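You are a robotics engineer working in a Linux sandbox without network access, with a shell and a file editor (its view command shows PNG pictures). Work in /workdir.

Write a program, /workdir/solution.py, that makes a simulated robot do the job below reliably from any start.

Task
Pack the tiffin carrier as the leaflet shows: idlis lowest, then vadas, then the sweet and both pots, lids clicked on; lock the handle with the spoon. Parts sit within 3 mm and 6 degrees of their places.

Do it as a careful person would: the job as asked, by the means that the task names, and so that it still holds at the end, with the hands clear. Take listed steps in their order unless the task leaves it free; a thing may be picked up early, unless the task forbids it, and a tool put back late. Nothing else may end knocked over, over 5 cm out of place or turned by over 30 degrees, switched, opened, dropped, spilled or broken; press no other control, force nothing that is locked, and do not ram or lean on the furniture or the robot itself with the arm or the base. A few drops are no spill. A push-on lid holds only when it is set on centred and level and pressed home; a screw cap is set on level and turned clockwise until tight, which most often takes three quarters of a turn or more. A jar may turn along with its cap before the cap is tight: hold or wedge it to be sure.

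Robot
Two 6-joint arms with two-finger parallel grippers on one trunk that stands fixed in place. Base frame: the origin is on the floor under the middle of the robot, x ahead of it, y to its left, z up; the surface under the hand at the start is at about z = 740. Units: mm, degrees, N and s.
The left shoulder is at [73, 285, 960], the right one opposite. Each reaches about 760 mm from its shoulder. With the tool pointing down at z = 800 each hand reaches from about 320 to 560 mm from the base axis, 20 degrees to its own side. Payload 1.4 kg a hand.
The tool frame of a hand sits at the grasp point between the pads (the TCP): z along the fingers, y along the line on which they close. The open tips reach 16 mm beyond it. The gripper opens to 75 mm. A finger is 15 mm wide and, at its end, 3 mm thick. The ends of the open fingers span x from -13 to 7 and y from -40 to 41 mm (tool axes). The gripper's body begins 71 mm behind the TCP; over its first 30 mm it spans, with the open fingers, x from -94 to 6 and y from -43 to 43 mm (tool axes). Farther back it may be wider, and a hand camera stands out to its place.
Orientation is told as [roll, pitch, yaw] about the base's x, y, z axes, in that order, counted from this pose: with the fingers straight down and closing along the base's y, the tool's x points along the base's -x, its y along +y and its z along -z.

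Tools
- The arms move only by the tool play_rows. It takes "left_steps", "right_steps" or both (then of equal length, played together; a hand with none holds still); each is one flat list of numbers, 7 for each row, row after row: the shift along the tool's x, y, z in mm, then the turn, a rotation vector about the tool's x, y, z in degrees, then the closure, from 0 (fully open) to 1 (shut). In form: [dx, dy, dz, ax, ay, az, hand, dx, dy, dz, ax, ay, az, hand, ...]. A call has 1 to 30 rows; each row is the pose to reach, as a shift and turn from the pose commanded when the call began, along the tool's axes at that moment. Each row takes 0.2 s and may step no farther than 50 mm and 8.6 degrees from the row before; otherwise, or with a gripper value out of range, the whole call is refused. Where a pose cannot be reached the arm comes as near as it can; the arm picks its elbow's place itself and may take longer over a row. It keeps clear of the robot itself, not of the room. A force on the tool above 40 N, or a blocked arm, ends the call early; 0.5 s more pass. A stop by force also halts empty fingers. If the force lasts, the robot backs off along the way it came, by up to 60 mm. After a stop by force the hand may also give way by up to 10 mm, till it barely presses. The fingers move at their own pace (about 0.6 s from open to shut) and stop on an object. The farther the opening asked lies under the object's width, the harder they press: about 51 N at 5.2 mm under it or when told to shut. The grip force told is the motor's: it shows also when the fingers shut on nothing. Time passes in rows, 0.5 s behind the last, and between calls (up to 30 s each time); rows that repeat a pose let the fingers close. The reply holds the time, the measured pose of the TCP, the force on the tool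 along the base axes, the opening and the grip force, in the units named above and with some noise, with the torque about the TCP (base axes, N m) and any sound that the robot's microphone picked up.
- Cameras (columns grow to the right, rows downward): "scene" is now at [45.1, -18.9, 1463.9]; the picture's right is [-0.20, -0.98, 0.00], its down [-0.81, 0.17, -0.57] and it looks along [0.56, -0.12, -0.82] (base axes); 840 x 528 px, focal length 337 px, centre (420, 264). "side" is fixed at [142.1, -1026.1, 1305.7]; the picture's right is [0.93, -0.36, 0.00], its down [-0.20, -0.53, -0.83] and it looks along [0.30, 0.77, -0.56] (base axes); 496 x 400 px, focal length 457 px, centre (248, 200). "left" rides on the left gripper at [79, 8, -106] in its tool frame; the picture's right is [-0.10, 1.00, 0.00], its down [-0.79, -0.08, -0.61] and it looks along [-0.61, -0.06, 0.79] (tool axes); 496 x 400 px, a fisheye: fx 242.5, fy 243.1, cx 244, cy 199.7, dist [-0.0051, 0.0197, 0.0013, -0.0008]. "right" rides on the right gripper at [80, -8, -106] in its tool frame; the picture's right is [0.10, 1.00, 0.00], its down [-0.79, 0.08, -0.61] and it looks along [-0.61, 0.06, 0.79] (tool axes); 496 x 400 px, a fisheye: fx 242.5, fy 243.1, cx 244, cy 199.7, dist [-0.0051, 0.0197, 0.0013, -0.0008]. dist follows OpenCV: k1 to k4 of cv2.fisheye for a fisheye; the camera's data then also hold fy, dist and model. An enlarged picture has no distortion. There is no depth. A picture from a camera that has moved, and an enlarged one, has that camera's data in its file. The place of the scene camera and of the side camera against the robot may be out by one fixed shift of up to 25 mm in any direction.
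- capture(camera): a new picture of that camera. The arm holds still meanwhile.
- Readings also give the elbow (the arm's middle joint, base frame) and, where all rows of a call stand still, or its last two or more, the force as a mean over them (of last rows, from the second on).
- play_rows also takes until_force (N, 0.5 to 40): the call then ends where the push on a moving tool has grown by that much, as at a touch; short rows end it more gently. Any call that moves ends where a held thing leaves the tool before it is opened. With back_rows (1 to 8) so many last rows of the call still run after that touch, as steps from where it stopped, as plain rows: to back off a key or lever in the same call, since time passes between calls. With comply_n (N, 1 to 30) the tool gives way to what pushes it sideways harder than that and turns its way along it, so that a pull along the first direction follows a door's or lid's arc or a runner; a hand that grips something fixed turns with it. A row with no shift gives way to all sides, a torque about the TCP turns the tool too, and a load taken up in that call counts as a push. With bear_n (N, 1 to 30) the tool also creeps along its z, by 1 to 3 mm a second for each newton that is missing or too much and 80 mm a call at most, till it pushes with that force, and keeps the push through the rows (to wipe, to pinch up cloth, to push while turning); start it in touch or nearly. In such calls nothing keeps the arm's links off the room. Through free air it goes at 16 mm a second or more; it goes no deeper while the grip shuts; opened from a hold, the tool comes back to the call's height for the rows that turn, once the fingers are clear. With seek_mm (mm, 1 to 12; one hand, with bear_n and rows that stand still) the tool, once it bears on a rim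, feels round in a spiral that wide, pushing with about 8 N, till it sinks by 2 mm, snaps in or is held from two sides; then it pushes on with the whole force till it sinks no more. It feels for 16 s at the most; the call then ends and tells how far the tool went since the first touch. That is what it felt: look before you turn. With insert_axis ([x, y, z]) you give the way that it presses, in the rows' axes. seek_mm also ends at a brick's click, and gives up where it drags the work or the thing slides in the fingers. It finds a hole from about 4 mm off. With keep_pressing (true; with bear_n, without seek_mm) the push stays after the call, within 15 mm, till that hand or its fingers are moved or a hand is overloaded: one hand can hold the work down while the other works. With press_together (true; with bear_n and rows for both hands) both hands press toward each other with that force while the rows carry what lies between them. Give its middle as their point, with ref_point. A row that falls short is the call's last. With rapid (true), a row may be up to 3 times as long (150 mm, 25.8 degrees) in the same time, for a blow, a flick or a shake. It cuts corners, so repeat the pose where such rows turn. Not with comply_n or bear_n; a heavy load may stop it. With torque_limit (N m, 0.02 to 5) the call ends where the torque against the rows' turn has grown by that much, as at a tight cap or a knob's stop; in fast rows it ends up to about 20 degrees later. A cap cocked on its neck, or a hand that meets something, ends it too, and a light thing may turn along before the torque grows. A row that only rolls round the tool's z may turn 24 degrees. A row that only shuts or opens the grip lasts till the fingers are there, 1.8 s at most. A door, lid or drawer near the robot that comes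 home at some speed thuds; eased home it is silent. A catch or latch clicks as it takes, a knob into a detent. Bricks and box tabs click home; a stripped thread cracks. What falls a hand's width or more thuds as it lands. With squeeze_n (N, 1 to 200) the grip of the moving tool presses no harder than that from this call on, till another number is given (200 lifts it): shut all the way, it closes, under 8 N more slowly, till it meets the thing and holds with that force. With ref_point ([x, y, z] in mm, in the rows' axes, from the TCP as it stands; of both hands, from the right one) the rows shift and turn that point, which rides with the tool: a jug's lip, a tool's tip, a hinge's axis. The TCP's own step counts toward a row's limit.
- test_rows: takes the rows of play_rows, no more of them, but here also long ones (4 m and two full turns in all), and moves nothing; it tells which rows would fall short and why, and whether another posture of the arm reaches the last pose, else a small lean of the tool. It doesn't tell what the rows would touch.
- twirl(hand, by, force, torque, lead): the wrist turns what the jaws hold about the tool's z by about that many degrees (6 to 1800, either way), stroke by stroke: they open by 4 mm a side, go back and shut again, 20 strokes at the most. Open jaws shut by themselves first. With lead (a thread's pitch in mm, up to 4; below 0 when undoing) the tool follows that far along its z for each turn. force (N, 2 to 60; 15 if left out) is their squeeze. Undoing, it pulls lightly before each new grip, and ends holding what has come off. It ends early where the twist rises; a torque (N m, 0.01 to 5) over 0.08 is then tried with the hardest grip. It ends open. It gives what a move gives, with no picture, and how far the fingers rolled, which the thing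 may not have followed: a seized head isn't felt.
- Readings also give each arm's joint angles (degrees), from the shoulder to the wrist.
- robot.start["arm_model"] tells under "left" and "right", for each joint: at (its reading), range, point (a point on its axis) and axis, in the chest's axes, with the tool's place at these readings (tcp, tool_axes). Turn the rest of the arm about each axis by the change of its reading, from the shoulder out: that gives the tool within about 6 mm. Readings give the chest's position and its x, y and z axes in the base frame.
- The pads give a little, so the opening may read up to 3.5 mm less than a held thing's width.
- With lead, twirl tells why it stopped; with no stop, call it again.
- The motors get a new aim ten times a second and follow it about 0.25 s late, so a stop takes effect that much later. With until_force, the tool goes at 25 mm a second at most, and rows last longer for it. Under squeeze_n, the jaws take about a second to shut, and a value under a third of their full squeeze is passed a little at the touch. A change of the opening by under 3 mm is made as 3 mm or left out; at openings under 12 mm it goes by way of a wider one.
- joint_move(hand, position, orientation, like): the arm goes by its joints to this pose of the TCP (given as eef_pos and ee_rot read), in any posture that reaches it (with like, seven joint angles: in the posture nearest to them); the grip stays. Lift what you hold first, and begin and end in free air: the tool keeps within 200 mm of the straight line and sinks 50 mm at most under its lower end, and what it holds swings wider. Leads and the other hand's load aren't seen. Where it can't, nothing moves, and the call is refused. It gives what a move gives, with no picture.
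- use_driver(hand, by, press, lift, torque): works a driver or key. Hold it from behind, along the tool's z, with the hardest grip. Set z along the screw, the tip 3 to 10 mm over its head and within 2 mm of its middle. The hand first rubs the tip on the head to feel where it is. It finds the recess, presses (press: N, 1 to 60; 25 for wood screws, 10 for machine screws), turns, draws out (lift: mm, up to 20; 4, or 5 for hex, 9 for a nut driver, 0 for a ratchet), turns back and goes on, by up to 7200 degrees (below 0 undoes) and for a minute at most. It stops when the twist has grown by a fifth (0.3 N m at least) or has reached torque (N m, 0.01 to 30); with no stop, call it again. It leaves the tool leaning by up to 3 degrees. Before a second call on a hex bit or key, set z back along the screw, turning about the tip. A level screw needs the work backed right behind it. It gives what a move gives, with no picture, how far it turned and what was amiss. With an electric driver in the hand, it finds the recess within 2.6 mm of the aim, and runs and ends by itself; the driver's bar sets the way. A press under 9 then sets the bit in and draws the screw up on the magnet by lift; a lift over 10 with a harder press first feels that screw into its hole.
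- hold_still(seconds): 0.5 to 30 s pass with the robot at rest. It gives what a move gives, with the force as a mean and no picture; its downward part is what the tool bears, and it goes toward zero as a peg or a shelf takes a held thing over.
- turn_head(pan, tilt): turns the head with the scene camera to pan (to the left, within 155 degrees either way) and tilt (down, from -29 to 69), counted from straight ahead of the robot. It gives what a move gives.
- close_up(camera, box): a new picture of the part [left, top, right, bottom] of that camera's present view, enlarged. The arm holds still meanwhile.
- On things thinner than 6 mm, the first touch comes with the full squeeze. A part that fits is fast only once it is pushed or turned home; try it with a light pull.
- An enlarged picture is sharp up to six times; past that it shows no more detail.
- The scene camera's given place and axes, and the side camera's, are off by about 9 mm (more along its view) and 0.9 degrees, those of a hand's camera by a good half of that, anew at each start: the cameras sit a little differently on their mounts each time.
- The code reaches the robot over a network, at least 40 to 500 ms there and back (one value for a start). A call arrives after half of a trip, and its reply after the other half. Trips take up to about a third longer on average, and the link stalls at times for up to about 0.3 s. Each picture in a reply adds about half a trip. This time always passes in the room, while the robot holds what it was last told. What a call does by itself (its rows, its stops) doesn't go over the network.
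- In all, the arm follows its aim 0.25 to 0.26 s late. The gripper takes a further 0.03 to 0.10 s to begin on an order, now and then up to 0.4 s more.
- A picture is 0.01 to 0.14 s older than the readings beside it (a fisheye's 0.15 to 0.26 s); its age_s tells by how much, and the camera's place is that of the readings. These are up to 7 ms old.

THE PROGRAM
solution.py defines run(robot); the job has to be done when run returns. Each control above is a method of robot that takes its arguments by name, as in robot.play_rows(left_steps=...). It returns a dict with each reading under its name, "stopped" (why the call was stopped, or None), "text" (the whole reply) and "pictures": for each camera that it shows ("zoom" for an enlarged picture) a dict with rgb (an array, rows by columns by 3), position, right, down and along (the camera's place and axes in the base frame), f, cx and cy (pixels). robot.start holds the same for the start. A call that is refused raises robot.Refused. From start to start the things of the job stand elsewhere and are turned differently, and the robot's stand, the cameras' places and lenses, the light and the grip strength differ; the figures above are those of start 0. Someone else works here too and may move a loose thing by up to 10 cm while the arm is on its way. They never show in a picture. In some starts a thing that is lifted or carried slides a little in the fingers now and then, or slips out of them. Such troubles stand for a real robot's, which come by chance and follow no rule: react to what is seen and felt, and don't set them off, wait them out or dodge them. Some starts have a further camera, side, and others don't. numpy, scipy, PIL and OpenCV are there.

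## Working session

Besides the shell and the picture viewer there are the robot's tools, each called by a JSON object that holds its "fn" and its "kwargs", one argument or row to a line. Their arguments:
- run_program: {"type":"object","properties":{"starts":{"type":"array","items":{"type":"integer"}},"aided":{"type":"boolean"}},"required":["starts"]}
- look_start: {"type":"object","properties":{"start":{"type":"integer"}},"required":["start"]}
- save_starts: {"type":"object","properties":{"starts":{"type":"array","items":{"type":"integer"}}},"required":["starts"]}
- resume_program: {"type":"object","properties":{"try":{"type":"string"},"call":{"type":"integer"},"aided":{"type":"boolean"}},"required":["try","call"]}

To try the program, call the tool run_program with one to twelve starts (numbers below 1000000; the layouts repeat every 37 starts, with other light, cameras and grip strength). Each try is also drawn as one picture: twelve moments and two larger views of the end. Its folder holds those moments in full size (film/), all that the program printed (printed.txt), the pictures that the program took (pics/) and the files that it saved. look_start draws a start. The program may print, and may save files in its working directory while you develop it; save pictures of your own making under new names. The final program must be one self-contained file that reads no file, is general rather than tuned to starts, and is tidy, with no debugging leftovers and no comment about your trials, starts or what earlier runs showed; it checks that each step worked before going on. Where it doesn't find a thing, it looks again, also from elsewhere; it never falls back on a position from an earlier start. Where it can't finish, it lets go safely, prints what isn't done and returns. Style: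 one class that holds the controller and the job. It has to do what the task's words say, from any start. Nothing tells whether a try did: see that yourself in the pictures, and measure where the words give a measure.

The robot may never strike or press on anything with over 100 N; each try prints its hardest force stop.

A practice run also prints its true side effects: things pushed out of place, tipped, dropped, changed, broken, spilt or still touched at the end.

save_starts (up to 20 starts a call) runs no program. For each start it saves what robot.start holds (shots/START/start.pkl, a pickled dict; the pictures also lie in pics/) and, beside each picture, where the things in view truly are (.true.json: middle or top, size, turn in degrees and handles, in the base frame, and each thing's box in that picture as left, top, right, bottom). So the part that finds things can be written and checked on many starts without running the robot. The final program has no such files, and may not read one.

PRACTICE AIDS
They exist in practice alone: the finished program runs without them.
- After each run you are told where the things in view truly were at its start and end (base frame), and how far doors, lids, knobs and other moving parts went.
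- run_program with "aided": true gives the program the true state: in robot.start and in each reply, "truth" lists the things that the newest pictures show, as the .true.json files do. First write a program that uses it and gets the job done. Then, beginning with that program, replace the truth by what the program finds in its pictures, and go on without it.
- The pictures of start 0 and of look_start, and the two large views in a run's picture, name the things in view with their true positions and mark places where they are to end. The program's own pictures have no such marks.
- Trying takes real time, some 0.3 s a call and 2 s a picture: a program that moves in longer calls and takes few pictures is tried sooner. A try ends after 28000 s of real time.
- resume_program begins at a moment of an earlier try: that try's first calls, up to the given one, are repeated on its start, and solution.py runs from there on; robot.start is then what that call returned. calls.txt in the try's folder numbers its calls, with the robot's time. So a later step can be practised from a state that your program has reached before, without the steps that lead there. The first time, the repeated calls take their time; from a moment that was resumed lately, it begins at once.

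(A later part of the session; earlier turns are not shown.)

```bash
cd /workdir; sed -n 270,442p src/j_job.py
```

```text
    def plan_push(self, cake, aim):
        """The stroke that brings a cake nearest to its aim with room for the hand: way, tool axes and height."""
        points, best = self.things_skin([cake], cake.position), (-20.0, None)
        for off in (0, 12, -12, 25, -25, 40, -40, 55, -55):
            way, length = along(heading(aim) + off), np.linalg.norm(aim) * np.cos(off * DEG)
            cost, path = 0.25 * abs(off), cake.position + np.outer(np.linspace(0, length, 8), way)
            apart = cdist(path[:, :2], np.reshape([piece.position[:2] for piece in self.contents() if piece is not cake], (-1, 2)))
            if (apart < np.minimum(cake.shape.width + 0.8, apart[0] - 0.2)).any():
                continue
            for yaw, tilt, side, lift in product((0, 8, -8, 16, -16), (30, 36, 42, 47), (0, 6, -6, 12, -12, 17, -17), (10, 13)):
                R = aimed(heading(-way) + yaw, tilt, side)
                if cost > 8 - best[0] or joint_margin(self.joints("left", pose(cake.position, R))) < 2:
                    continue
                T, within = self.fork(cake, way, R, lift)
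                bonus = 0.25 * min(within - 10, 0) - cost
                if within > 3:
                    stroke = [shifted(T, way * length), shifted(T, -3 * way), raised(T, 25), raised(T, 55)]
                    room = self.room_along("left", stroke, FORK_GAP, points, floor=max(best[0] - bonus, 1.5))
                    if room > max(best[0] - bonus, 1.5):
                        best = min(room, 8) + bonus, (way, R, lift)
        self.note("push", aim, best[0], *([heading(best[1][0]) - heading(aim), to_polar(pose(cake.position, best[1][1]))[4:],
                                          heading(-best[1][1][:, 0]) - heading(-best[1][0])] if best[1] else []))
        return best[1]

    def push(self, cake, spot, allowance):
        """Slides a cake toward a spot of its tin with the two left fingertips, which are led by an allowance.

        Returns how far the cake ends from where they should have brought it, or None if there is no room.
        """
        hand, arm, tin = "left", self.arms["left"], self.tins[-1]
        aim = lambda: (moved(tin.pose, spot) - cake.position) * [1, 1, 0]
        plan = self.plan_push(cake, aim())
        if plan is None:
            return None
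        way, R, lift = plan
        touch = lambda: shifted(self.fork(cake, way, R, lift)[0], -tin.pose[:3, :3] @ allowance)
        start = lambda height: raised(shifted(touch(), -3.5 * way), height)
        watch = self.watcher([hand], [tin, cake], tin.local[:3, 3] + 40 * UP, 85, marks=2)
        self.make_way(hand)
        self.set_gap(hand, FORK_GAP)
        self.approach(hand, partial(start, 50), watch)
        for height in (50, 18):
            if not self.feel(hand, start(height)):
                raise Trouble(f"something is in the way of the fingers beside the {cake.kind}")
            watch()
        self.reach(hand, start(18), 1.5)
        self.reach(hand, start(0), 0.8, step=3)
        first, stroke = touch(), aim() if abs(wrap(heading(aim()) - heading(way))) < 10 else way * (aim() @ way)
        end = command = shifted(first, stroke - 0.3 * way)
        for _ in range(4):
            self.glide(hand, command, step=1.5)
            short = (end[:3, 3] - arm.position) * [1, 1, 0.5]
            if np.linalg.norm(short[:2]) < 0.5 or short @ way < -0.2:
                break
            command = shifted(command, 0.8 * np.clip(short, -2, 2))
        went = (arm.position - first[:3, 3]) * [1, 1, 0]
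        self.note("pushed", went - stroke, self.reply["left_wrist_force"])
        self.play(hand, [raised(shifted(end, -back * way), height) for back, height in (
            (2, 0), (4, 1), (5, 4), (5, 9), (5, 16), (5, 26), (5, 38), (5, 50))])
        return self.check_slide(hand, cake, went)

    def check_slide(self, hand, piece, way):
        """Measures a piece that was to slide this way; returns how far it lies from there."""
        self.world.rename(piece, pose(inverse(piece.pose)[:3, :3] @ way))
        self.world.loosen(piece, np.array([1, 1, 0, 0, 0, 0]) * (1.5 + 0.07 * np.linalg.norm(way)))
        self.nudged()
        expected = piece.local[:3, 3].copy()
        self.check_tin(hand, piece)
        self.note("slide error", self.off(piece, expected))
        return self.off(piece, expected)

    def touch_top(self, piece, stroke):
        """Brings shut fingers just over a piece, where they have room for a stroke; returns the hand and its pose on it."""
        tin, points = self.tins[-1], self.things_skin([piece], piece.position)
        touch = lambda *way: grip(piece.position + piece.shape.height * UP, FINGERTIP, *way)
        best = (-self.FREE, 0, None, None)

        def improved(hand, way):
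            T, cost = touch(*way), 0.06 * np.abs(way[1:]).sum()
            poses = [shifted(T, stroke - 3 * UP), raised(T, -3), shifted(T, stroke + 40 * UP), raised(T, 40)]
            room = min(self.room_along(hand, poses, 0, points, floor=max(best[0] + cost, -1)), 10)
            return (room - cost, room, hand, way) if room > max(best[0] + cost, -1) else best

        for hand, *way in product(self.hands_for(piece), range(0, 360, 15), (0, 8, 16, 24, 32), (0, 11, -11, 20, -20)):
            best = improved(hand, np.array(way, float))
        for scale, step in product((1, 1, 0.5) if best[2] else (), product((-6, 0, 6), (-4, 0, 4), (-3, 0, 3))):
            best = improved(best[2], best[3] + scale * np.array(step))
        _, room, hand, way = best
        if room < 1.5:
            raise Trouble(f"no room for the fingers on the {piece.kind}")
        self.note("touch", hand, room, way)
        self.make_way(hand)
        self.set_gap(hand, 0, squeeze_n=30)
        self.travel(hand, raised(touch(*way), 45))
        self.watcher([hand], [tin, piece], tin.local[:3, 3] + 45 * UP, 85, marks=2)()
        if self.reach(hand, raised(touch(*way), 5), 1.0) > 4:
            raise Trouble(f"something is in the way of the fingers over the {piece.kind}")
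        return hand, touch(*way)

    def lift_off(self, hand, command):
        """Takes the push off the fingers and draws them up from where they are."""
        here = self.arms[hand].pose
        self.play(hand, [blend(command, here, share) for share in (0.3, 0.6, 0.8, 1)] + [raised(here, up) for up in (3, 8, 16, 28, 45)])
        self.nudged()

    def drag(self, piece, spot):
        """Slides a piece to a spot of its tin under a light touch of the shut fingers."""
        aim = lambda: (moved(self.tins[-1].pose, spot) - piece.position) * [1, 1, 0]
        hand, touch = self.touch_top(piece, aim())
        arm, stroke, command = self.arms[hand], aim(), raised(touch, -self.LIGHT)
        self.glide(hand, command, step=1.5)
        start, onward = arm.position, stroke
        self.note("touched", start - touch[:3, 3], self.reply[hand + "_wrist_force"])
        for _ in range(5):
            shares = np.linspace(0, 1, 2 + int(np.linalg.norm(onward) / 1.5))[1:]
            self.play(hand, [shifted(command, share * onward) for share in shares])
            command, short = shifted(command, onward), (start + stroke - arm.position) * [1, 1, 0]
            self.note("dragged", stroke, short, arm.position[2] - touch[2, 3], self.reply[hand + "_wrist_force"])
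            if np.linalg.norm(short) < 0.5:
                break
            onward = np.clip(0.9 * short, -3, 3)
        went = (arm.position - start) * [1, 1, 0]
        self.lift_off(hand, command)
        self.check_slide(hand, piece, went)

    def off(self, piece, spot):
        """How far a piece lies beside its spot."""
        return (piece.local[:3, 3] - spot) * [1, 1, 0]

    def put_right(self, piece):
        """One try at bringing a piece to its spot; what it then is off by is allowed for the next time.

        Beside the front spots the fingers have no room round a cake, so it is pushed there. It cannot be
        pushed back from the wall, so a long push stops short of the spot.
        """
        spot, allowance = self.homes[piece], self.allowances[piece]
        distance = np.linalg.norm(self.off(piece, spot))
        if piece.kind not in CAKES or spot[1] > 0:
            self.check_tin(self.set_in(piece, self.tins[-1], spot - allowance), piece)
            error, gain = self.off(piece, spot), 0.5
        elif distance > 16:
            error, gain = self.push(piece, spot + [-1.6 * np.sign(spot[0]), 7, 0], allowance), 0.3
        else:
            error, gain = self.push(piece, spot, allowance), 0.65
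        if error is not None:
            self.allowances[piece] = np.clip(allowance + gain * error, -2.3, 2.3)
        elif distance > 2.4:
            self.drag(piece, spot)

    def tidy_tin(self, newest, within):
        """Moves the pieces in the topmost tin till all lie at their spots, the newest one within so much if it can."""
        for attempt in range(11):
            excess = {piece: np.linalg.norm(self.off(piece, self.homes[piece]))
                      - min((within if piece is newest else 2.3) + 0.15 * attempt, 2.9)
                      for piece in self.contents() if piece in self.homes}
            self.note("off", *[self.off(piece, self.homes[piece])[:2] for piece in excess], self.allowances[newest][:2])
            worst = max(excess, key=excess.get)
            if excess[worst] < 0:
                return
            self.put_right(worst)
        raise Trouble(f"the {worst.kind} is not at its place")

    def put_in(self, kind, spot, first=None):
        """Brings a piece to its spot of the topmost tin; a cake for the front is first set down where there is room."""
        piece, tin = self.choose(kind), self.tins[-1]
        # A tin has a little play in the frame; half of that is made up for.
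        spot = spot - np.clip(0.5 * tin.local[:3, 3], -0.7, 0.7) * [1, 1, 0]
        self.homes[piece], self.allowances[piece] = spot, spot * [0.025, 0.025, 0] * (first is None)
        first = spot - self.allowances[piece] if first is None else np.array(first)
        self.check_tin("left" if piece.parent is tin else self.set_in(piece, tin, first), piece)
        self.tidy_tin(piece, 1.5 if kind in CAKES and spot[1] < 0 else 1.8)
```

```bash
cd /workdir; cat src/g_control.py
```

```text
# ---------------------------------------------------------------- the robot and its job

class Trouble(Exception):
    """A step did not work."""


def raised(T, height):
    return shifted(T, height * UP)


def strayed(A, B):
    """How far two poses are apart, in millimetres or degrees."""
    way = to_vector(inverse(A) @ B)
    return max(np.linalg.norm(way[:3]), np.linalg.norm(way[3:]))


def turns_of(shape):
    """The turns after which a shape looks the same."""
    return [pose(yaw=yaw) for yaw in np.arange(0, 360, shape.period or 10)]


class TiffinPacker:
    PARKED = {"left": [70, 255, 50, 0, 16, 0], "right": [-85, 255, 50, 0, 16, 0]}
    HEAD_POSES = ((-15, 55), (-38, 58), (8, 58))
    FREE, ROOMY, LIGHT, TRIES = 1e3, 19.0, 9.0, 5

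    def __init__(self, robot):
        self.robot, self.world, self.things, self.disregarded = robot, Estimate(), [], set()
        self.arms, self.cameras, self.lenses, self.mounts, self.command = {}, {}, {}, {}, {}
        self.held = dict.fromkeys(HANDS)
        self.closure = dict.fromkeys(HANDS, 0.0)
        self.lead, self.bare_lead, self.grips = dict.fromkeys(HANDS, np.zeros(6)), {}, {}
        self.fields = DistanceField(FINGER, 1.5), DistanceField(PALM + CAMERA_ARM, 3.0)
        self.reply, self.view, self.tins, self.reserved = robot.start, None, [], []
        self.frame = self.frame_place = self.current = self.fallen = self.confirmed = None
        self.snapped, self.adrift, self.tried, self.homes, self.allowances = False, set(), [], {}, {}
        self.body_margin = 0.0
        for hand in HANDS:
            shoulder = self.world.add(Body(pose(SHOULDER[hand])), [10, 5, 5, 0.5, 0.8, 0.2])
            self.arms[hand] = self.world.add(Arm(shoulder), np.r_[Arm.OFFSET, Arm.PLAY])
            self.lenses[hand], self.command[hand] = robot.start["pictures"][hand], self.reading(hand)
            self.mounts[hand] = inverse(self.reading(hand)) @ camera_pose(self.lenses[hand])
            self.cameras[hand] = self.world.add(Body(self.mounts[hand], self.arms[hand]), [6, 6, 6, 0.45, 0.45, 0.45])
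        self.cameras["scene"] = self.world.add(Body(np.eye(4)), np.ones(6))
        self.take_in(robot.start)

    # ------------------------------------------------------------ moving

    def reading(self, hand):
        R = Rotation.from_euler("xyz", self.reply[hand + "_ee_rot"], degrees=True).as_matrix()
        return pose(self.reply[hand + "_eef_pos"], R @ TOOL_DOWN)

    def take_in(self, reply):
        self.reply = reply
        self.snapped |= "snap" in reply["text"]
        for hand, arm in self.arms.items():
            self.world.move_arm(arm, joints_for(shifted(self.reading(hand), -SHOULDER[hand])))
            arm.gap = reply[hand + "_finger_gap"]

    def joints(self, hand, T):
        """What the joints read when the tool truly is at T."""
        arm = self.arms[hand]
        return joints_for(inverse(arm.parent.pose) @ T) - arm.offsets

    def can_reach(self, hand, *poses):
        return all(joint_margin(self.joints(hand, T)) > -1.5 for T in poses)

    def well_within_reach(self, hand, T):
        return self.can_reach(hand, shifted(T, 15 * unit((T[:3, 3] - SHOULDER[hand]) * [1, 1, 0])))

    def eased(self, hand, T, overrun=0.0):
        """A pose as it is or, if the arm is too short for it, with the tool leant outward and at last drawn in."""
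        for step in range(100):
            q = self.joints(hand, T)
            if q[2] > JOINT_LOW[2] - overrun and q[3] < JOINT_HIGH[3] + overrun:
                break
            leant = pose(T[:3, 3], turn(2, q[0]) @ turn(1, -0.2) @ turn(2, -q[0]) @ T[:3, :3])
            T = leant if step < 35 or q[2] > JOINT_LOW[2] - overrun else shifted(T, -along(q[0]))
        return T

    def play(self, hand, path, shake=False, **options):
        """Moves the tool through true poses, a row for each; returns whether it ran to the end.

        A dying shake at the end frees the joints from their friction. What the tool is then still
        short by is sag, and the command leads by that from there on.
        """
        lead, aims, path = self.lead[hand], [self.command[hand]], [self.eased(hand, T) for T in path]
        led = [pose(T[:3, 3] + lead[:3], from_vector(lead)[:3, :3] @ T[:3, :3]) for T in path]
        joints = [self.joints(hand, self.eased(hand, T, OVERRUN - 1)) for T in led]
        for q in joints + (list(joints[-1] + SHAKE) if shake else []):
            aim, last = shifted(arm_chain(np.clip(q, JOINT_LOW - OVERRUN, JOINT_HIGH + OVERRUN))[0], SHOULDER[hand]), aims[-1]
            count = steps_between(last, aim, 45, 8)
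            aims += [blend(last, aim, (i + 1) / count) for i in range(count)]
        if not self.send(hand, aims[1:], options):
            return False
        if shake:
            T, arm = path[-1], self.arms[hand]
            short = np.r_[T[:3, 3] - arm.position, to_vector(T @ inverse(arm.pose))[3:]]
            self.lead[hand] = np.clip(lead + 0.6 * np.clip(short, -3, 3), -LEAD_LIMIT, LEAD_LIMIT)
        return True

    def send(self, hand, aims, options, alarms=0):
        """Plays commanded poses, as many in one call as it takes."""
        while aims:
            count = 30 if steps_between(self.command[hand], aims[:30][-1], self.FREE, 60) == 1 else 20
            rows = [np.r_[to_vector(inverse(self.command[hand]) @ aim), self.closure[hand]] for aim in aims[:count]]
            self.take_in(self.robot.play_rows(**{hand + "_steps": np.ravel(rows).tolist()}, **options))
            stopped = self.reply["stopped"] or self.reply.get(hand + " hand out of reach, approached as far as the arm can")
            if stopped and "robot's body" in stopped:
                self.body_margin += 6
            if not stopped:
                self.command[hand] = aims[len(rows) - 1]
            elif "row's line" in stopped:
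                line = [blend(A, B, share) for A, B in pairwise([self.command[hand]] + aims[:count])
                        for share in np.linspace(0, 1, 12)]
                self.command[hand] = min(line, key=lambda T: np.linalg.norm(T[:3, 3] - self.reply[hand + "_eef_pos"]))
            else:
                self.command[hand] = self.reading(hand)
            if stopped and "left the tool" in stopped:
                self.take_in(self.robot.hold_still(seconds=1))
            self.check_hold(hand)
            if stopped:
                self.adrift.add(hand)
                if "left the tool" not in stopped or alarms > 2:
                    return False
                nearest = np.argmin([strayed(self.command[hand], aim) for aim in aims[:count]])
                return self.send(hand, aims[nearest:], options, alarms + 1)
            aims = aims[count:]
        return True

    def anchor(self, hand):
        """After a stop the commanded pose is known only roughly; a joint move on the spot sets it outright."""
        here, reply = self.reading(hand), self.reply
        self.adrift.discard(hand)
        with suppress(self.robot.Refused):
            self.take_in(self.robot.joint_move(hand=hand, position=reply[hand + "_eef_pos"], orientation=reply[hand + "_ee_rot"],
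                                               like=reply[hand + "_joint angles"]))
        self.note("anchor", to_vector(inverse(here) @ self.command[hand]), to_vector(inverse(here) @ self.reading(hand)))
        self.command[hand] = here

    def check_hold(self, hand):
        thing = self.held[hand]
        if thing is not None and self.arms[hand].gap < thing.shape.least_gap:
            self.let_go(hand)
            self.fallen = hand, thing
            raise Trouble(f"the {thing.kind} slipped out of the fingers")

    def glide(self, hand, T, step=12.0, **options):
        """Moves in a straight line, by so many millimetres a row."""
        start = self.arms[hand].pose
        count = steps_between(start, T, step, 4)
        return self.play(hand, [blend(start, T, (i + 1) / count) for i in range(count)], **options)

    def miss(self, hand, T):
        """How far the tool is from a pose, in millimetres and degrees; height counts less."""
        arm = self.arms[hand]
        askew = to_vector(inverse(arm.pose) @ self.eased(hand, T))[3:]
        return np.linalg.norm(np.r_[(T[:3, 3] - arm.position) * [1, 1, 0.6], askew])

    def reach(self, hand, T, within=1.0, step=8.0, tries=3):
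        """Goes straight to a pose and comes to rest there; returns how far off it is in the end."""
        lead = self.lead[hand]
        for _ in range(tries):
            if self.miss(hand, T) < within or not self.glide(hand, T, step, shake=True):
                break
        if self.miss(hand, T) > max(within, 4):
            self.lead[hand] = lead
        return self.miss(hand, T)

    def feel(self, hand, T, step=5.0):
        """Goes straight to a pose, giving up at a firm touch; returns whether it got there."""
        for _ in range(3):
            miss = self.miss(hand, T)
            if miss < 4 or self.glide(hand, T, step, until_force=7):
                break
            if self.miss(hand, T) > miss - 2.5:
                return False
        return self.reach(hand, T, 2.5, tries=4) < 4.5

    def set_gap(self, hand, gap, squeeze_n=200):
        """Works the fingers while the arm's command stays as it is."""
        self.closure[hand] = float(np.clip(1 - gap / FULL_GAP, 0, 1))
        self.send(hand, [self.command[hand]] * 2, {"squeeze_n": squeeze_n})

    def let_go(self, hand):
        thing, self.held[hand] = self.held[hand], None
        if thing is not None:
            self.world.attach(thing, None)
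            self.lead[hand] = self.bare_lead[hand]

    # ------------------------------------------------------------ keeping clear

    def links(self, hand, q):
        """Balls that cover the forearm and the wrist: their middles and radii."""
        arm = self.arms[hand]
        _, (_, _, elbow, pitch, wrist, _), axes = arm_chain(q + arm.offsets)
        middles = np.vstack([np.linspace(elbow, pitch, 7), wrist, wrist + 65 * axes[4]])
        return moved(arm.parent.pose, middles), np.array([50] * 7 + [42, 45])

    def things_skin(self, without=(), near=None):
        """Points on the things that stand about."""
        points = np.vstack([np.zeros((0, 3))] + [
            moved(thing.pose, thing.shape.skin) for thing in self.things if thing not in without
            and thing not in self.held.values() and thing not in self.disregarded])
        return points if near is None else points[np.linalg.norm((points - near)[:, :2], axis=1) < 330]

    def obstacles(self, hand):
        """Points on all that the hand must not touch, the other arm and its load included."""
        other = HANDS[hand == "left"]
        middles, radii = self.links(other, self.arms[other].read)
        load = self.held[other]
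        return np.vstack([self.things_skin(), (middles[:, None] + radii[:, None, None] * BALL).reshape(-1, 3),
                          moved(self.arms[other].pose, GRIPPER_SKIN)] + ([moved(load.pose, load.shape.skin)] if load else []))

    def clearance(self, hand, T, gap, points, own=None, floor=-np.inf, slack=None):
        """The least room round the arm in mm, with nearness to a joint's stop and to the trunk counted in.

        own are points that only the fingers may touch. Stops early once the room is under floor.
        With slack, stops and trunk count only where they are reached, give or take that.
        """
        q = self.joints(hand, T)
        corners = moved(T, gripper_corners(gap))
        heights = corners[:, 2] - TABLE
        beside = np.c_[corners[:, 0], np.abs(corners[:, 1]), corners[:, 2]][:, None] - BODY
        leeway = min(3 * (joint_margin(q) - 1), beside.max(2).min() - self.body_margin)
        room = min(leeway if slack is None else 10 * (leeway + slack), 30 * heights[:48].min(), heights[48:].min() - 2)
        if room <= max(floor, 0):
            return room
        local = moved(inverse(T), points)
        room = min(room, self.fields[0].nearest(np.c_[local[:, 0], np.abs(local[:, 1]) - gap / 2, local[:, 2]]))
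        if room <= floor:
            return room
        if own is not None:
            points, local = np.vstack([points, own]), np.vstack([local, moved(inverse(T), own)])
        middles, radii = self.links(hand, q)
        tall = points[points[:, 2] > (middles[:, 2] - radii).min() - 30][::2]
        return min(room, self.fields[1].nearest(local) - 1,
                   (cdist(middles, tall).min(1, initial=self.FREE) - radii).min())

    def room_along(self, hand, poses, gap, points, own=None, floor=-np.inf):
        room = np.inf
        for T in poses:
            room = min(room, self.clearance(hand, T, gap, points, own, floor))
            if room <= floor:
                break
        return room

    def room_for(self, hand):
        """A function that tells the room round a hand and its load at a pose."""
        arm, load, points = self.arms[hand], self.held[hand], self.obstacles(hand)
        tree, slack = cKDTree(points), 4 + max(0, -3 * (joint_margin(arm.read) - 1))

        def room(T):
            free = self.clearance(hand, T, arm.gap, points, slack=slack)
            if load is None or free < 0:
                return free
            skin = moved(T @ load.local, load.shape.skin[::1 + len(load.shape.skin) // 200])
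            return min(free, tree.query(skin, distance_upper_bound=40)[0].min() - 1, skin[:, 2].min() - TABLE)
        return room

    def way_out(self, hand, T, room):
        """The best straight way from a pose to one with room round it, as poses 10 mm apart."""
        level, first, options = np.array([1, 1, 0]), room(T), []
        backward = unit(T[:3, 0] * level), unit((SHOULDER[hand] - T[:3, 3]) * level)
        for way in [UP] + [unit(UP + share * back) for share in (0.35, 0.9, 2.5) for back in backward]:
            path, rooms = [T], [first]
            while len(path) < 22 and min(first, 0) - 1 < rooms[-1] < self.ROOMY:
                path.append(shifted(T, 10 * len(path) * way))
                rooms.append(room(path[-1]))
            count = np.argmax(rooms) + 1
            least = min(rooms[1:count] or [first])
            options.append((min(least, first, 12) + 0.4 * min(max(rooms), self.ROOMY) - 0.03 * count, path[:count]))
            if rooms[-1] >= self.ROOMY and least > min(first, 12) - 1:
                break
        return max(options, key=lambda option: option[0])[1]

    def route(self, hand, ends, is_clear):
        """A short clear way between two poses, as poses about 20 mm or 5 degrees apart; None if there is none.

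        It leads over poses above the ends, and over more and more that are drawn round the straight way.
        """
        shoulder, random = self.arms[hand].parent.position, np.random.default_rng(0)
        nodes = start, end = [to_polar(shifted(T, -shoulder)) for T in ends]
        place = lambda v: shifted(from_polar(v), shoulder)

        def leg(i, j):
            a, b = nodes[i], nodes[j]
            count = max(steps_between(from_polar(a), from_polar(b), 20, 5), int(np.abs(b - a)[[0, 3]].max() / 5))
            return [place(v) for v in np.linspace(a, b, count + 1)[1:]]

        @cache
        def is_open(i, j):
            poses = leg(i, j)
            return all(is_clear(T) for T in poses[1::3] + poses[::3] + poses[2::3])

        blocked = []
        for spread in (0, 0.5, 1, 1.5):
            trials = np.array([np.r_[v[:2], v[2] + rise, v[3:]] for v in (start, end) for rise in (40, 80, 130, 190)])
            if spread:
                trials = start + np.outer(random.uniform(-0.4, 1.4, 90).clip(0, 1), end - start)
                trials += spread * random.normal(size=trials.shape) * [12, 70, 40, 15, 10, 8]
                trials[:, 2] += random.uniform(0, 1, len(trials)) * np.maximum(70 - trials[:, 2], 0)
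            nodes = nodes + [v for v in trials if is_clear(place(v))]
            lengths = cdist(*[np.array(nodes) * [6, 1, 1, 3, 3, 3]] * 2) ** (1 + spread / 3) + 30
            for _ in range(120):
                lengths[tuple(np.array(blocked, int).reshape(-1, 2).T)] = np.inf
                total, onward = dijkstra(np.maximum(lengths, lengths.T), indices=1, return_predecessors=True)
                if np.isinf(total[0]):
                    break
                legs = [(0, onward[0])]
                while legs[-1][1] != 1:
                    legs.append((legs[-1][1], onward[legs[-1][1]]))
                shut = next((pair for pair in legs if not is_open(*pair)), None)
                if shut is None:
                    return [T for pair in legs for T in leg(*pair)]
                blocked.append(shut)
        return None

    def travel(self, hand, goal, enter=True):
        """Goes to a pose by a way that keeps the hand and its load clear of everything.

        Tight places are left and entered slowly and in a straight line; without enter it stops before that.
        """
        arm, load, room, goal = self.arms[hand], self.held[hand], self.room_for(hand), self.eased(hand, goal)
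        out, into = self.way_out(hand, arm.pose, room), self.way_out(hand, goal, room)[::-1]

        def lowest(T):
            return min(T[2, 3] - 15, np.inf if load is None else (T @ load.local)[2, 3]) - TABLE

        def is_clear(share, T):
            away = np.linalg.norm(ends[:, :3] - T[:3, 3], axis=1)
            return (lowest(T) > share * min(62, (ends[:, 4] - 3 + 0.4 * away).min())
                    and room(T) > share * min(22, (0.7 * ends[:, 3] + 0.1 * away).min()))

        ends = np.array([np.r_[T[:3, 3], room(T), lowest(T)] for T in (out[-1], into[0])])
        for share in (1, 0.6, 0.3):
            middle = self.route(hand, (out[-1], into[0]), partial(is_clear, share))
            if middle is not None:
                break
        else:
            raise Trouble(f"no clear way for the {hand} arm")
        if hand in self.adrift:
            self.play(hand, out[1:] + out[-1:], shake=True)
            self.anchor(hand)
            out = out[-1:]
        path = out[1:] + [blend(out[-1], middle[0], 0.4)] + middle[:-1] + [blend(([out[-1]] + middle)[-2], into[0], 0.6)]
        if not self.play(hand, path + into[:1] + (into if enter else into[:1])):
            raise Trouble(f"the {hand} arm was stopped on its way")

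    def park(self, hand):
        parked = shifted(from_polar(self.PARKED[hand]), SHOULDER[hand])
        if self.miss(hand, parked) > 45:
            self.travel(hand, parked)

    def make_way(self, hand):
        """Takes the other arm out of this one's room."""
        self.park(HANDS[hand == "left"])
```

```bash
cd /workdir; cat src/c_parts.py; grep -h -E "pull|LID MOVED" runs/03[3-7]*/log.txt | cut -c1-200 | head -70
```

```text
# ---------------------------------------------------------------- the parts of the carrier and the things round it

TABLE = 740.0
TIN_HEIGHT, TIN_PITCH, TIN_FLOOR, BASE_FLOOR = 52.0, 46.0, 6.0, 4.0
UPRIGHT_X, UPRIGHT_TOP = 61.0, 186.0
CAP_SEAT, LID_SEAT, HANDLE_SEAT, SPOON_SEAT = 22.7, 142.0, 166.0, 168.5
SOFT = 1.5  # the squeeze that is asked for with food; the fingers pass it by a few newtons
CAKES, FOOD = ("idli", "vada"), ("idli", "vada", "laddoo", "pot")
SPOON_HOME, SPOON_TIP, SPOON_NECK = 18.6, 97.0, -53.0
TOPPLED = pose((0, 41.4, 14.4), turn(0, 100))  # how the handle lies on its bar and on an edge of its plate
ROCKED = pose(5 * UP, turn(0, 20))  # from this tilt it drops back onto its plate
# Places in a tin, whose x runs from upright to upright.
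BACK, FRONT_LEFT, FRONT_RIGHT = np.array([[0, 30, TIN_FLOOR], [-26, -15, TIN_FLOOR], [26, -15, TIN_FLOOR]])


def marked(colour, height, *patches, yaws=(0,), ignored=(), inland=12):
    """What a thing shows from above: patches of a colour at a height, to be tried at these turns."""
    return SimpleNamespace(colour=colour, height=height, patches=patches, yaws=yaws, ignored=ignored, inland=inland)


def part(solids, mark, count=1, period=0, edges=(), bodies=(), skin=None, grips=(), width=0.0, opening=0.0,
         least_gap=None, squeeze=40.0, growth=0.35, off_tone=0.0, pinch=None, spun=False):
    """period: degrees after which it looks the same (0: round); spun: its mark does not tell how it is turned.

    width, opening and squeeze belong to its grips.
    """
    corners = np.vstack(solids)
    if pinch is not None:
        grips = [pinch.grip(tilt, side, 0) for tilt in (0, 10, 18, 26, 32, 38, 44, 50, 54)
                 for side in range(-pinch.side, pinch.side + 1, 4)]
    skin = np.vstack([skin_of(solid) for solid in solids]) if skin is None else skin
    return SimpleNamespace(
        planes=np.array([planes_of(solid) for solid in solids]), mark=mark, count=count, period=period,
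        edges=np.vstack(list(edges) + [np.zeros((0, 16))]), bodies=bodies, skin=skin, grips=list(grips),
        width=width, least_gap=width - 7 if least_gap is None else least_gap, opening=opening,
        squeeze=squeeze, growth=growth, off_tone=off_tone, pinch=pinch, height=corners[:, 2].max(),
        radius=np.hypot(*corners[:, :2].T).max(), breadth=corners[:, 1].max(), spun=spun,
        footprint=corners[ConvexHull(corners[:, :2]).vertices] * [1, 1, 0])


def grip(point, pad, yaw, tilt, side=0.0):
    """The tool's pose that brings the pads' point (x, z) to a point of a part."""
    R = aimed(yaw, tilt, side)
    return pose(point - R @ [pad[0], 0, pad[1]], R)


def pinched(height, pad, play, side=0):
    """How a round thing is held: at a height, by a point of the pads give or take, and how far askew at most."""
    return SimpleNamespace(play=play, side=side,
                           grip=lambda tilt, askew, off: grip(height * UP, (pad[0] + off, pad[1]), 0, tilt, askew))


def frame_shape():
    inner, outer, half, head, shoulder = UPRIGHT_X - 1.35, UPRIGHT_X + 1.35, 8.6, 4.9, 179.4
    upright = np.vstack([box((inner, outer), (-half, half), (8, shoulder)), box((inner, outer), (-head, head), (UPRIGHT_TOP,))])
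    top = [face(rectangle(inner, outer, -head, head, UPRIGHT_TOP), skip=[0, 2], weight=3)]
    for sign, x in ((-1, inner), (1, outer)):
        slope = [[inner, sign * head, UPRIGHT_TOP], [outer, sign * head, UPRIGHT_TOP],
                 [outer, sign * half, shoulder], [inner, sign * half, shoulder]]
        eye = [[x, -5.1, 170.7], [x, 5.1, 170.7], [x, 5.1, 177.1], [x, -5.1, 177.1]]
        top += [face(slope, EITHER, unit([0, sign * (UPRIGHT_TOP - shoulder), half - head]), skip=[0, 2], weight=2),
                face(eye, EITHER, np.array([sign, 0, 0]), weight=2)]
    return part(both_ends([upright]) + [lathe([(62, 0), (62, 2)], 20)], marked("steel", 4, circle(61, 0)), period=180,
                edges=[face(circle(62.6, 3.6))] + both_ends(top), bodies=[(b, EITHER, 0.4) for b in both_ends([upright])],
                skin=np.vstack([skin_of(b) for b in both_ends([upright])] + [circle(62.6, 4, 60)]),
                grips=[grip(np.array([UPRIGHT_X, 0, 165]), (-3, 2), yaw, tilt)
                       for yaw in (90, -90, 0, 180) for tilt in (0, 15, 30, 42, 54)],
                width=17, least_gap=1.1, opening=42, spun=True)


def tin_shape():
    lugs = both_ends([box((57, 67), (y - 1.5, y + 1.5), (30, 43)) for y in (-11.35, 11.35)])
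    tops = both_ends([face(rectangle(60, 67.2, y - 1.6, y + 1.6, 43), skip=[3], weight=2) for y in (-11.35, 11.35)])
    rings = [circle(56.7, z, 110 if z > 50 else 60) for z in (TIN_HEIGHT, 45, 38, 30, 22, 15, 8)]
    return part(wall(56.5, 57, 0, 50) + [lathe([(56, 0), (56, TIN_FLOOR - 1.5)], 20)], marked("steel", TIN_HEIGHT, circle(56, 0)),
                count=3, period=180, edges=tops + [face(circle(55.6, 51.7, 60), hole=True, weight=0.6)],
                bodies=[(lathe([(57.75, 49.6), (57.45, TIN_HEIGHT)]), BRIGHT, 1)], off_tone=0.35,
                skin=np.vstack(rings + [skin_of(lug, 6) for lug in lugs]),
                grips=[grip(57 * along(at) + TIN_HEIGHT * UP, (-8, -7), at + way, tilt)
                       for at in (40, 55, 70, 80, 90, 100, 110, 125, 140) for way in (90, -90)
                       for tilt in (0, 12, 22, 32, 42, 52, 60)],
                width=3, least_gap=1.1, opening=26, spun=True)


def handle_shape(toppled=False):
    bar = lathe([(6.1, -45.7), (7.1, -44.2), (7.1, 44.2), (6.1, 45.7)], 16)[:, ::-1] + 42 * UP
    solids = [box((-69, 69), (-13.7, 13.7), (0, 3)), lathe([(7, -46), (7, 46)], 12)[:, ::-1] + 42 * UP]
    mark = marked("black", 7 if toppled else 42, rectangle(-44, 44, -6, 6, 0), yaws=range(0, 180, 5))
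    if toppled:
        plate = box((-69, 69), (-13.8, 13.8), (0, 4.6))
        return part([moved(TOPPLED, solid) for solid in solids], mark, period=360, spun=True, width=14, opening=32,
                    bodies=[(moved(TOPPLED, bar), DARK, 1), (moved(TOPPLED, plate), EITHER, 0.7)],
                    grips=[grip(7 * UP, (0, 9.6 + tilt / 13 + side / 4), yaw, tilt, side * np.cos(yaw * DEG))
                           for side, yaw, tilt in product((8, 0), (0, 180), (0, 12, 24))])
    slot = face(rectangle(UPRIGHT_X - 2.5, UPRIGHT_X + 2.5, -9.4, 9.4, 4.6), hole=True, weight=2)
    return part(solids, mark, period=180,
                edges=[face(rectangle(-69.1, 69.1, -13.8, 13.8, 4.6))] + both_ends([slot]), bodies=[(bar, DARK, 0.7)],
                grips=[grip(42 * UP, (-2, 5), 0, tilt, side) for tilt in (0, 10, 20, 30, 40) for side in (0, -15, 15)],
                width=14, opening=40)


def spoon_shape():
    stem = np.array([[SPOON_NECK, -4.1], [91, -4.1], [SPOON_TIP, -2], [SPOON_TIP, 2], [91, 4.1], [SPOON_NECK, 4.1]])
    bowl = np.vstack([circle(15 * np.cos(a), 5.9 + 1.7 * np.sin(a), 32, (-74.8, 0), 22 / 15) for a in (-0.8, 0, 0.8)])
    return part([box((SPOON_NECK, SPOON_TIP), (-4, 4), (3, 5)), np.vstack([circle(14, z, 16, (-75, 0), 1.5) for z in (2, 5)])],
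                marked("steel", 16, np.c_[stem, np.zeros(6)], circle(14, 0, 16, (-75, 0), 1.5), yaws=range(0, 360, 5)),
                period=360,
                edges=[face(np.c_[stem, np.full(6, 5.4)], skip=[5])], bodies=[(bowl, BRIGHT, 0.7)],
                grips=[grip(np.array([-25, 0, 3.5]), (1, 13), yaw, tilt) for yaw in (0, 180) for tilt in (0, 10, 20, 30)],
                width=8, opening=30)


def cake_shape(radius, height, shoulder, colour, tone, off_tone):
    return part([lathe([(radius - 3, 3), (radius - 3, height - 4)], 16)], marked(colour, height / 2, circle(radius - 3, 0)),
                count=3, bodies=[(lathe(cushion(radius, height, shoulder)), tone, 1)],
                skin=lathe(cushion(radius, height, shoulder)[4::2], 32),
                pinch=pinched(11, (1.5, 12.5), 1.5, 8), width=47.2, opening=64, squeeze=SOFT, growth=0.4, off_tone=off_tone)


def cap_shape(base):
    """A pot's lid: alone, or at this height on the pot that it is clicked to."""
    return part([lathe([(22, 0), (22, base + 9)], 16)], marked("blue", base + 8, circle(21, 0)), count=2,
                bodies=[(lathe([(23.7, base), (23.7, base + 9.7), (22.9, base + 10.5)]), BLUE, 1)],
                skin=np.vstack([lathe([(23.3, base + 1), (23.3, base + 10)], 32), circle(12, base + 10, 12)]
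                               + [circle(21, z, 32) for z in np.arange(2, base, 10)]),
                pinch=pinched(base + 5.5, (1.5, 13), 3), width=46, opening=64, squeeze=8)


def leaflet_shape():
    sheet = np.vstack([box((0, 8), (-215, 215), (0,)), box((150, 200), (-215, 215), (0, 265))])
    foot = marked("steel", 0, rectangle(0, 50, -213, 213, 0), yaws=range(-60, 61, 4),
                  ignored=[rectangle(40, 90, -250, 250, 0)], inland=60)
    return part([sheet], foot, period=360, skin=skin_of(sheet, 14))


SHAPES = {
    "frame": frame_shape(), "tin": tin_shape(), "handle": handle_shape(), "spoon": spoon_shape(),
    "idli": cake_shape(23.8, 23, 0.54, "steel", BRIGHT, 0.85), "vada": cake_shape(23.8, 21, 0.48, "fried", BROWN, 0.5),
    "lid": part([lathe([(57, 0), (57, 6)], 20), lathe([(10, 6), (10, 23)], 12)], marked("steel", 8, circle(57, 0)),
                edges=[face(circle(58.3, 7.5)), face(circle(11.1, 23.7, 16), EITHER)],
                skin=np.vstack([circle(r, 7.5, int(r * 1.4)) for r in (58, 45, 32, 20)] + [lathe([(11, 15), (11, 24)], 16)]),
                pinch=pinched(16.5, (1, 11), 0), width=22, opening=48),
    "pot": part([lathe([(20, 0), (20, 28)], 16)], marked("chutney", 26, circle(16, 0)), count=2,
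                edges=[face(circle(21.3, 29.9)), face(circle(20, 29.9), GREY, hole=True)], growth=0.2, off_tone=0.7,
                bodies=[(lathe([(20.2, 0), (21, 1), (21, 28)]), EITHER, 0.6)], skin=lathe([(21, 10), (21, 20), (21, 30)], 32),
                pinch=pinched(23, (0, 10), 4.5), width=42, opening=60, squeeze=12),
    "cap": cap_shape(0),
    "laddoo": part([lathe([(19, 3), (19, 27)], 16)], marked("orange", 26, circle(16, 0)),
                   bodies=[(lathe([(19.5, 14.5), (19.9, 19), (19.2, 25.5), (14.7, 30.5), (8, 35.5)]), YELLOW, 1),
                           (lathe([(17.5, 0), (23, 15.5)]), RED, 0.7)], off_tone=0.9,
                   skin=lathe([(21, 6), (23.5, 16), (19.5, 25), (10, 35)], 32),
                   pinch=pinched(16, (1, 10.5), 2.5), width=46.8, opening=64, squeeze=SOFT),
    "tray": part([box((-88, 88), (-130, 130), (0, 2))], marked("green", 8, rectangle(-86, 86, -128, 128, 0), yaws=range(0, 180, 5)),
                 period=180,
                 skin=np.vstack([skin_of(box(xs, ys, (10, 11)), 8) for xs, ys in (
                     ((-88, -84), (-130, 130)), ((84, 88), (-130, 130)), ((-88, 88), (-130, -126)), ((-88, 88), (126, 130)))])),
    "rest": part([box((-62, 62), (-17, 17), (0, 5))], None, count=0),
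    "leaflet": leaflet_shape(),
}
CLOSED_POT, TOPPLED_HANDLE = cap_shape(CAP_SEAT), handle_shape(toppled=True)
# Where shut fingers are laid on a thing to pull it: so far ahead of its middle and so high, their tips so far beyond
# that point, and aimed so far below it.
PULLS = {"tin": (51, TIN_HEIGHT, 15, 0), "lid": (38, 7.5, 0, 30), "frame": (30, 4, 0, 30), "cap": (4, 10.5, 0, 12),
         "pot": (-20, 30, 7, 8), "laddoo": (-7, 35.5, 6, 8)}
   #918 NOTE pull lid right 80 0.00 136.00 0.69
   #924 NOTE pull touch [5.50 -2.84 -0.24] [0.7, 0.1, 0.8]
   #925 NOTE pulled [-66.22 30.93 -8.61] [2.0, -0.5, -0.4]
   #935 NOTE pull lid right 80 0.00 136.00 0.69
   #942 NOTE pull touch [3.19 -3.18 -1.09] [-3.1, 1.8, 3.0]
   #943 NOTE pulled [-67.04 32.10 -8.94] [2.6, -1.0, 0.8]
   #953 NOTE pull lid right 80 0.00 140.00 0.64
   #960 NOTE pull touch [3.47 -2.48 -0.29] [-0.5, 0.0, 0.9]
   #961 NOTE pulled [-62.15 29.96 -0.88] [1.4, -1.7, 1.1]
   #649 NOTE pull tin left 80 0.00 128.00 0.00
   #655 NOTE pull touch [0.19 -0.66 6.95] [-1.4, -0.4, 0.0]
   #656 NOTE pulled [-72.95 7.29 8.80] [2.0, -0.4, 0.7]
   #710 NOTE pull laddoo left 80 0.00 124.00 0.00
   #718 NOTE pull touch [2.35 -1.16 1.40] [2.7, -1.6, -0.3]
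   #719 NOTE pulled [-66.19 24.90 2.51] [1.0, 0.4, 1.4]
   #557 NOTE pull tin left 80 0.00 128.00 0.00
   #562 NOTE pull touch [1.34 -1.30 5.09] [-0.3, 0.7, 0.7]
   #563 NOTE pulled [-71.09 7.31 8.48] [1.9, -1.1, 0.8]
   #613 NOTE pull laddoo left 35 0.00 132.00 0.74
   #623 NOTE pull touch [2.00 -1.48 0.75] [-0.8, 0.6, 0.4]
   #624 NOTE pulled [-23.01 8.76 1.97] [2.3, -0.6, 0.4]
   #813 NOTE pull lid right 80 15.00 136.00 0.00
   #821 NOTE pull touch [4.15 -4.43 0.81] [2.3, -1.3, 0.9]
   #822 NOTE pulled [-68.47 22.57 -8.28] [1.8, -0.1, 0.3]
   #834 NOTE pull lid right 80 15.00 136.00 0.00
   #840 NOTE pull touch [4.07 -1.81 -0.44] [-3.6, 3.8, 3.3]
   #841 NOTE pulled [-68.26 24.08 -7.86] [2.0, 0.1, 0.4]
   #854 NOTE pull lid right 80 15.00 136.00 0.00
   #860 NOTE pull touch [3.87 -2.91 0.28] [-0.2, 0.5, -0.3]
   #861 NOTE pulled [-68.50 25.11 -8.41] [1.0, -1.5, -0.1]
   #873 NOTE pull lid right 80 0.00 140.00 0.64
   #881 NOTE pull touch [3.78 -3.65 -0.44] [-1.3, 1.7, 0.4]
   #882 NOTE pulled [-56.00 38.83 -0.44] [2.6, -1.4, 0.0]
   #59 NOTE pull lid right 80 -15.00 140.00 0.64
   #65 NOTE pull touch [11.99 -4.55 -1.75] [-0.4, -0.4, 2.9]
   #66 NOTE pulled [-45.83 35.15 -0.50] [2.4, -0.2, 2.6]
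   LID MOVED [-25.41  18.59   0.03]
   #59 NOTE pull lid right 80 0.00 136.00 0.69
   #65 NOTE pull touch [11.24 -4.74 -1.79] [-4.4, 2.0, 3.2]
   #66 NOTE pulled [-56.03 28.40 -9.71] [2.9, -1.9, 1.3]
   LID MOVED [-1.57  0.57  0.01]
   #76 NOTE pull lid right 80 0.00 140.00 0.64
   #84 NOTE pull touch [11.26 -4.96 -1.36] [-0.2, 0.9, 2.8]
   #85 NOTE pulled [-56.33 28.09 -9.59] [2.8, -1.6, 1.2]
   LID MOVED [-13.29   7.59   0.  ]
   #95 NOTE pull lid right 80 0.00 140.00 0.64
   #103 NOTE pull touch [11.53 -6.03 -1.24] [0.6, 0.1, 3.6]
   #104 NOTE pulled [-55.77 28.51 -9.84] [1.8, -1.5, 1.2]
   LID MOVED [-7.5   4.86  0.  ]
   #60 NOTE pull lid right 80 0.00 140.00 0.64
   #66 NOTE pull touch [10.80 -8.54 -1.86] [-3.5, 2.3, 4.2]
   #67 NOTE pulled [-51.07 35.24 -9.99] [2.3, -1.5, 1.5]
   LID MOVED [-16.33  10.39   0.02]
```

```bash
cd /workdir; cat src/a_geometry.py | sed -n 95,194p; cat dev/go.py
```

```text
# ---------------------------------------------------------------- an arm, counted from its shoulder

HANDS = ("left", "right")
SHOULDER = {"left": np.array([60.0, 300.0, 960.0]), "right": np.array([60.0, -300.0, 960.0])}
SHOULDER_OUT, UPPER_ARM, FOREARM, WRIST_LINK, FOREARM_BEND = 20.0, 264.0, 252.25, 74.0, 13.76
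WRIST_TO_TCP = np.array([44.0, 0.0, 166.3])
TOOL_DOWN = np.diag([-1.0, 1.0, -1.0])
FULL_GAP = 75.0
# Joints: swing, shoulder, elbow, wrist pitch, wrist side tilt, roll.
JOINT_LOW = np.array([-140.0, -88.0, FOREARM_BEND + 14.5, -80.0, -88.0, -118.0])
JOINT_HIGH = np.array([140.0, 118.0, 175.0, 80.0, 88.0, 118.0])
BODY = np.array([[165.0, 432, 870], [150, 395, 1010]])  # how far the robot's stand and trunk reach ahead, sideways and up
OVERRUN = 3.0  # how far a correction may go beyond that range
LEAD_LIMIT = np.array([5, 5, 8, 2, 2, 2])
SHAKE = np.outer([1, -0.8, 0.6, -0.45, 0.3, -0.15, 0], [0.4, 1.2, -0.8, 0.5, -0.5, 0.5])


def arm_chain(q):
    """The tool's pose, a point on each joint's axis, and the axes."""
    out, side = along(q[0]), along(q[0] + 90)
    rises = np.array([90 - q[1], 90 + FOREARM_BEND - q[1] - q[2], 90 - q[1] - q[2] - q[3]]) * DEG
    points = [0 * out, SHOULDER_OUT * out]
    for length, rise in zip((UPPER_ARM, FOREARM, WRIST_LINK), rises):
        points.append(points[-1] + length * (np.cos(rise) * out + np.sin(rise) * UP))
    link = turn(2, q[0]) @ turn(1, q[1] + q[2] + q[3] - 180)
    R = link @ turn(0, q[4]) @ TOOL_DOWN @ turn(2, q[5])
    return (pose(points[-1] + R @ WRIST_TO_TCP, R), np.array(points + points[-1:]),
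            np.array([UP, side, side, side, link[:, 0], R[:, 2]]))


def joints_for(T):
    """Joint angles for a tool pose; beyond reach the elbow's angle comes out below its range."""
    wrist = T[:3, 3] - T[:3, :3] @ WRIST_TO_TCP
    swing = heading(wrist)
    R = turn(2, -swing) @ T[:3, :3]
    tilt, side = np.arctan2(R[0, 2], -R[2, 2]) / DEG, np.arcsin(np.clip(R[1, 2], -1, 1)) / DEG
    roll = heading((turn(1, -tilt) @ turn(0, side) @ TOOL_DOWN).T @ R[:, 0])
    out = np.hypot(*wrist[:2]) - SHOULDER_OUT - WRIST_LINK * np.sin(tilt * DEG)
    up = wrist[2] + WRIST_LINK * np.cos(tilt * DEG)
    cosine = (out ** 2 + up ** 2 - UPPER_ARM ** 2 - FOREARM ** 2) / (2 * UPPER_ARM * FOREARM)
    bend = np.arccos(np.clip(cosine, -1, 1))
    shoulder = 90 - (np.arctan2(up, out) + np.arctan2(
        FOREARM * np.sin(bend), UPPER_ARM + FOREARM * np.cos(bend))) / DEG
    elbow = bend / DEG + FOREARM_BEND
    return np.array([swing, shoulder, elbow, 180 - tilt - shoulder - elbow, side, roll])


def joint_margin(q):
    return min((q - JOINT_LOW).min(), (JOINT_HIGH - q).min())


def aimed(yaw, tilt, side=0.0):
    """Tool axes: the fingers tilted from straight down toward the heading yaw, and sideways."""
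    return turn(2, yaw) @ turn(1, -tilt) @ turn(0, side) @ TOOL_DOWN


def to_polar(T):
    """A tool pose as azimuth, radius, height, yaw against the azimuth, tilt and side tilt."""
    R, azimuth = T[:3, :3] @ TOOL_DOWN, heading(T[:3, 3])
    return np.array([azimuth, np.hypot(*T[:2, 3]), T[2, 3], wrap(heading(R[:, 0]) - azimuth),
                     np.arcsin(R[2, 0]) / DEG, np.arctan2(R[2, 1], R[2, 2]) / DEG])


def from_polar(v):
    return pose(v[1] * along(v[0]) + v[2] * UP, aimed(v[0] + v[3], v[4], v[5]))


def steps_between(A, B, shift, angle):
    """How many steps of at most this shift and angle lead from one pose to another."""
    way = to_vector(inverse(A) @ B)
    return int(np.ceil(max(np.linalg.norm(way[:3]) / shift, np.linalg.norm(way[3:]) / angle, 1e-3)))


def blend(A, B, share):
    way = to_vector(inverse(A) @ B)
    return A @ from_vector(share * way)


# ---------------------------------------------------------------- cameras

def camera_pose(picture):
    return trued(pose(picture["position"], np.c_[picture["right"], picture["down"], picture["along"]]))


def project(lens, points):
    """Pixels of points given in the camera's axes."""
    p = np.atleast_2d(points)
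    if lens.get("model") == "fisheye":
        radius = np.maximum(np.hypot(p[:, 0], p[:, 1]), 1e-9)
        angle = np.arctan2(radius, p[:, 2])
        scale = angle * np.polyval(np.r_[lens["dist"][::-1], 1], angle ** 2) / radius
    else:
        scale = 1 / np.maximum(p[:, 2], 1e-3)
    return p[:, :2] * scale[:, None] * [lens["f"], lens.get("fy", lens["f"])] + [lens["cx"], lens["cy"]]


def sample(image, pixels):
    """Bilinear look-up at an (n, m, 2) array of pixel positions."""
    return cv2.remap(image, (pixels - 0.5).astype(np.float32), None, cv2.INTER_LINEAR,
                     borderMode=cv2.BORDER_REPLICATE)
# usage: go.py [RUN K] [until=N] [extra=code file]
import sys,pickle,glob
a=[x for x in sys.argv[1:] if '=' not in x]; kw=dict(x.split('=') for x in sys.argv[1:] if '=' in x)
res=None
if a:
    d=sorted(glob.glob(f'/workdir/runs/{a[0]}*'))[0].split('/')[-1]; res=f'{d}/ck{a[1]}.pkl'
    import re
    for l in open(f'/workdir/runs/{d}/log.txt'):
        m=re.match(r'(STEP %s .*call|END call) (\d+)'%a[1],l)
        if m: print('resume',d,'call',m.group(2)); break
ex=open('/workdir/dev/'+kw['extra']).read() if 'extra' in kw else 'extra=None'
open('/workdir/solution.py','w').write(f"exec(open('/workdir/dev/debug.py').read())\n{ex}\ndef run(robot): debug_run(robot,{res!r},{kw.get('until',99)},extra,{kw.get('tries',5)},[{kw.get('nofood','')}],[{kw.get('foodonly','')}],[{kw.get('nopots','')}])\n")
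```

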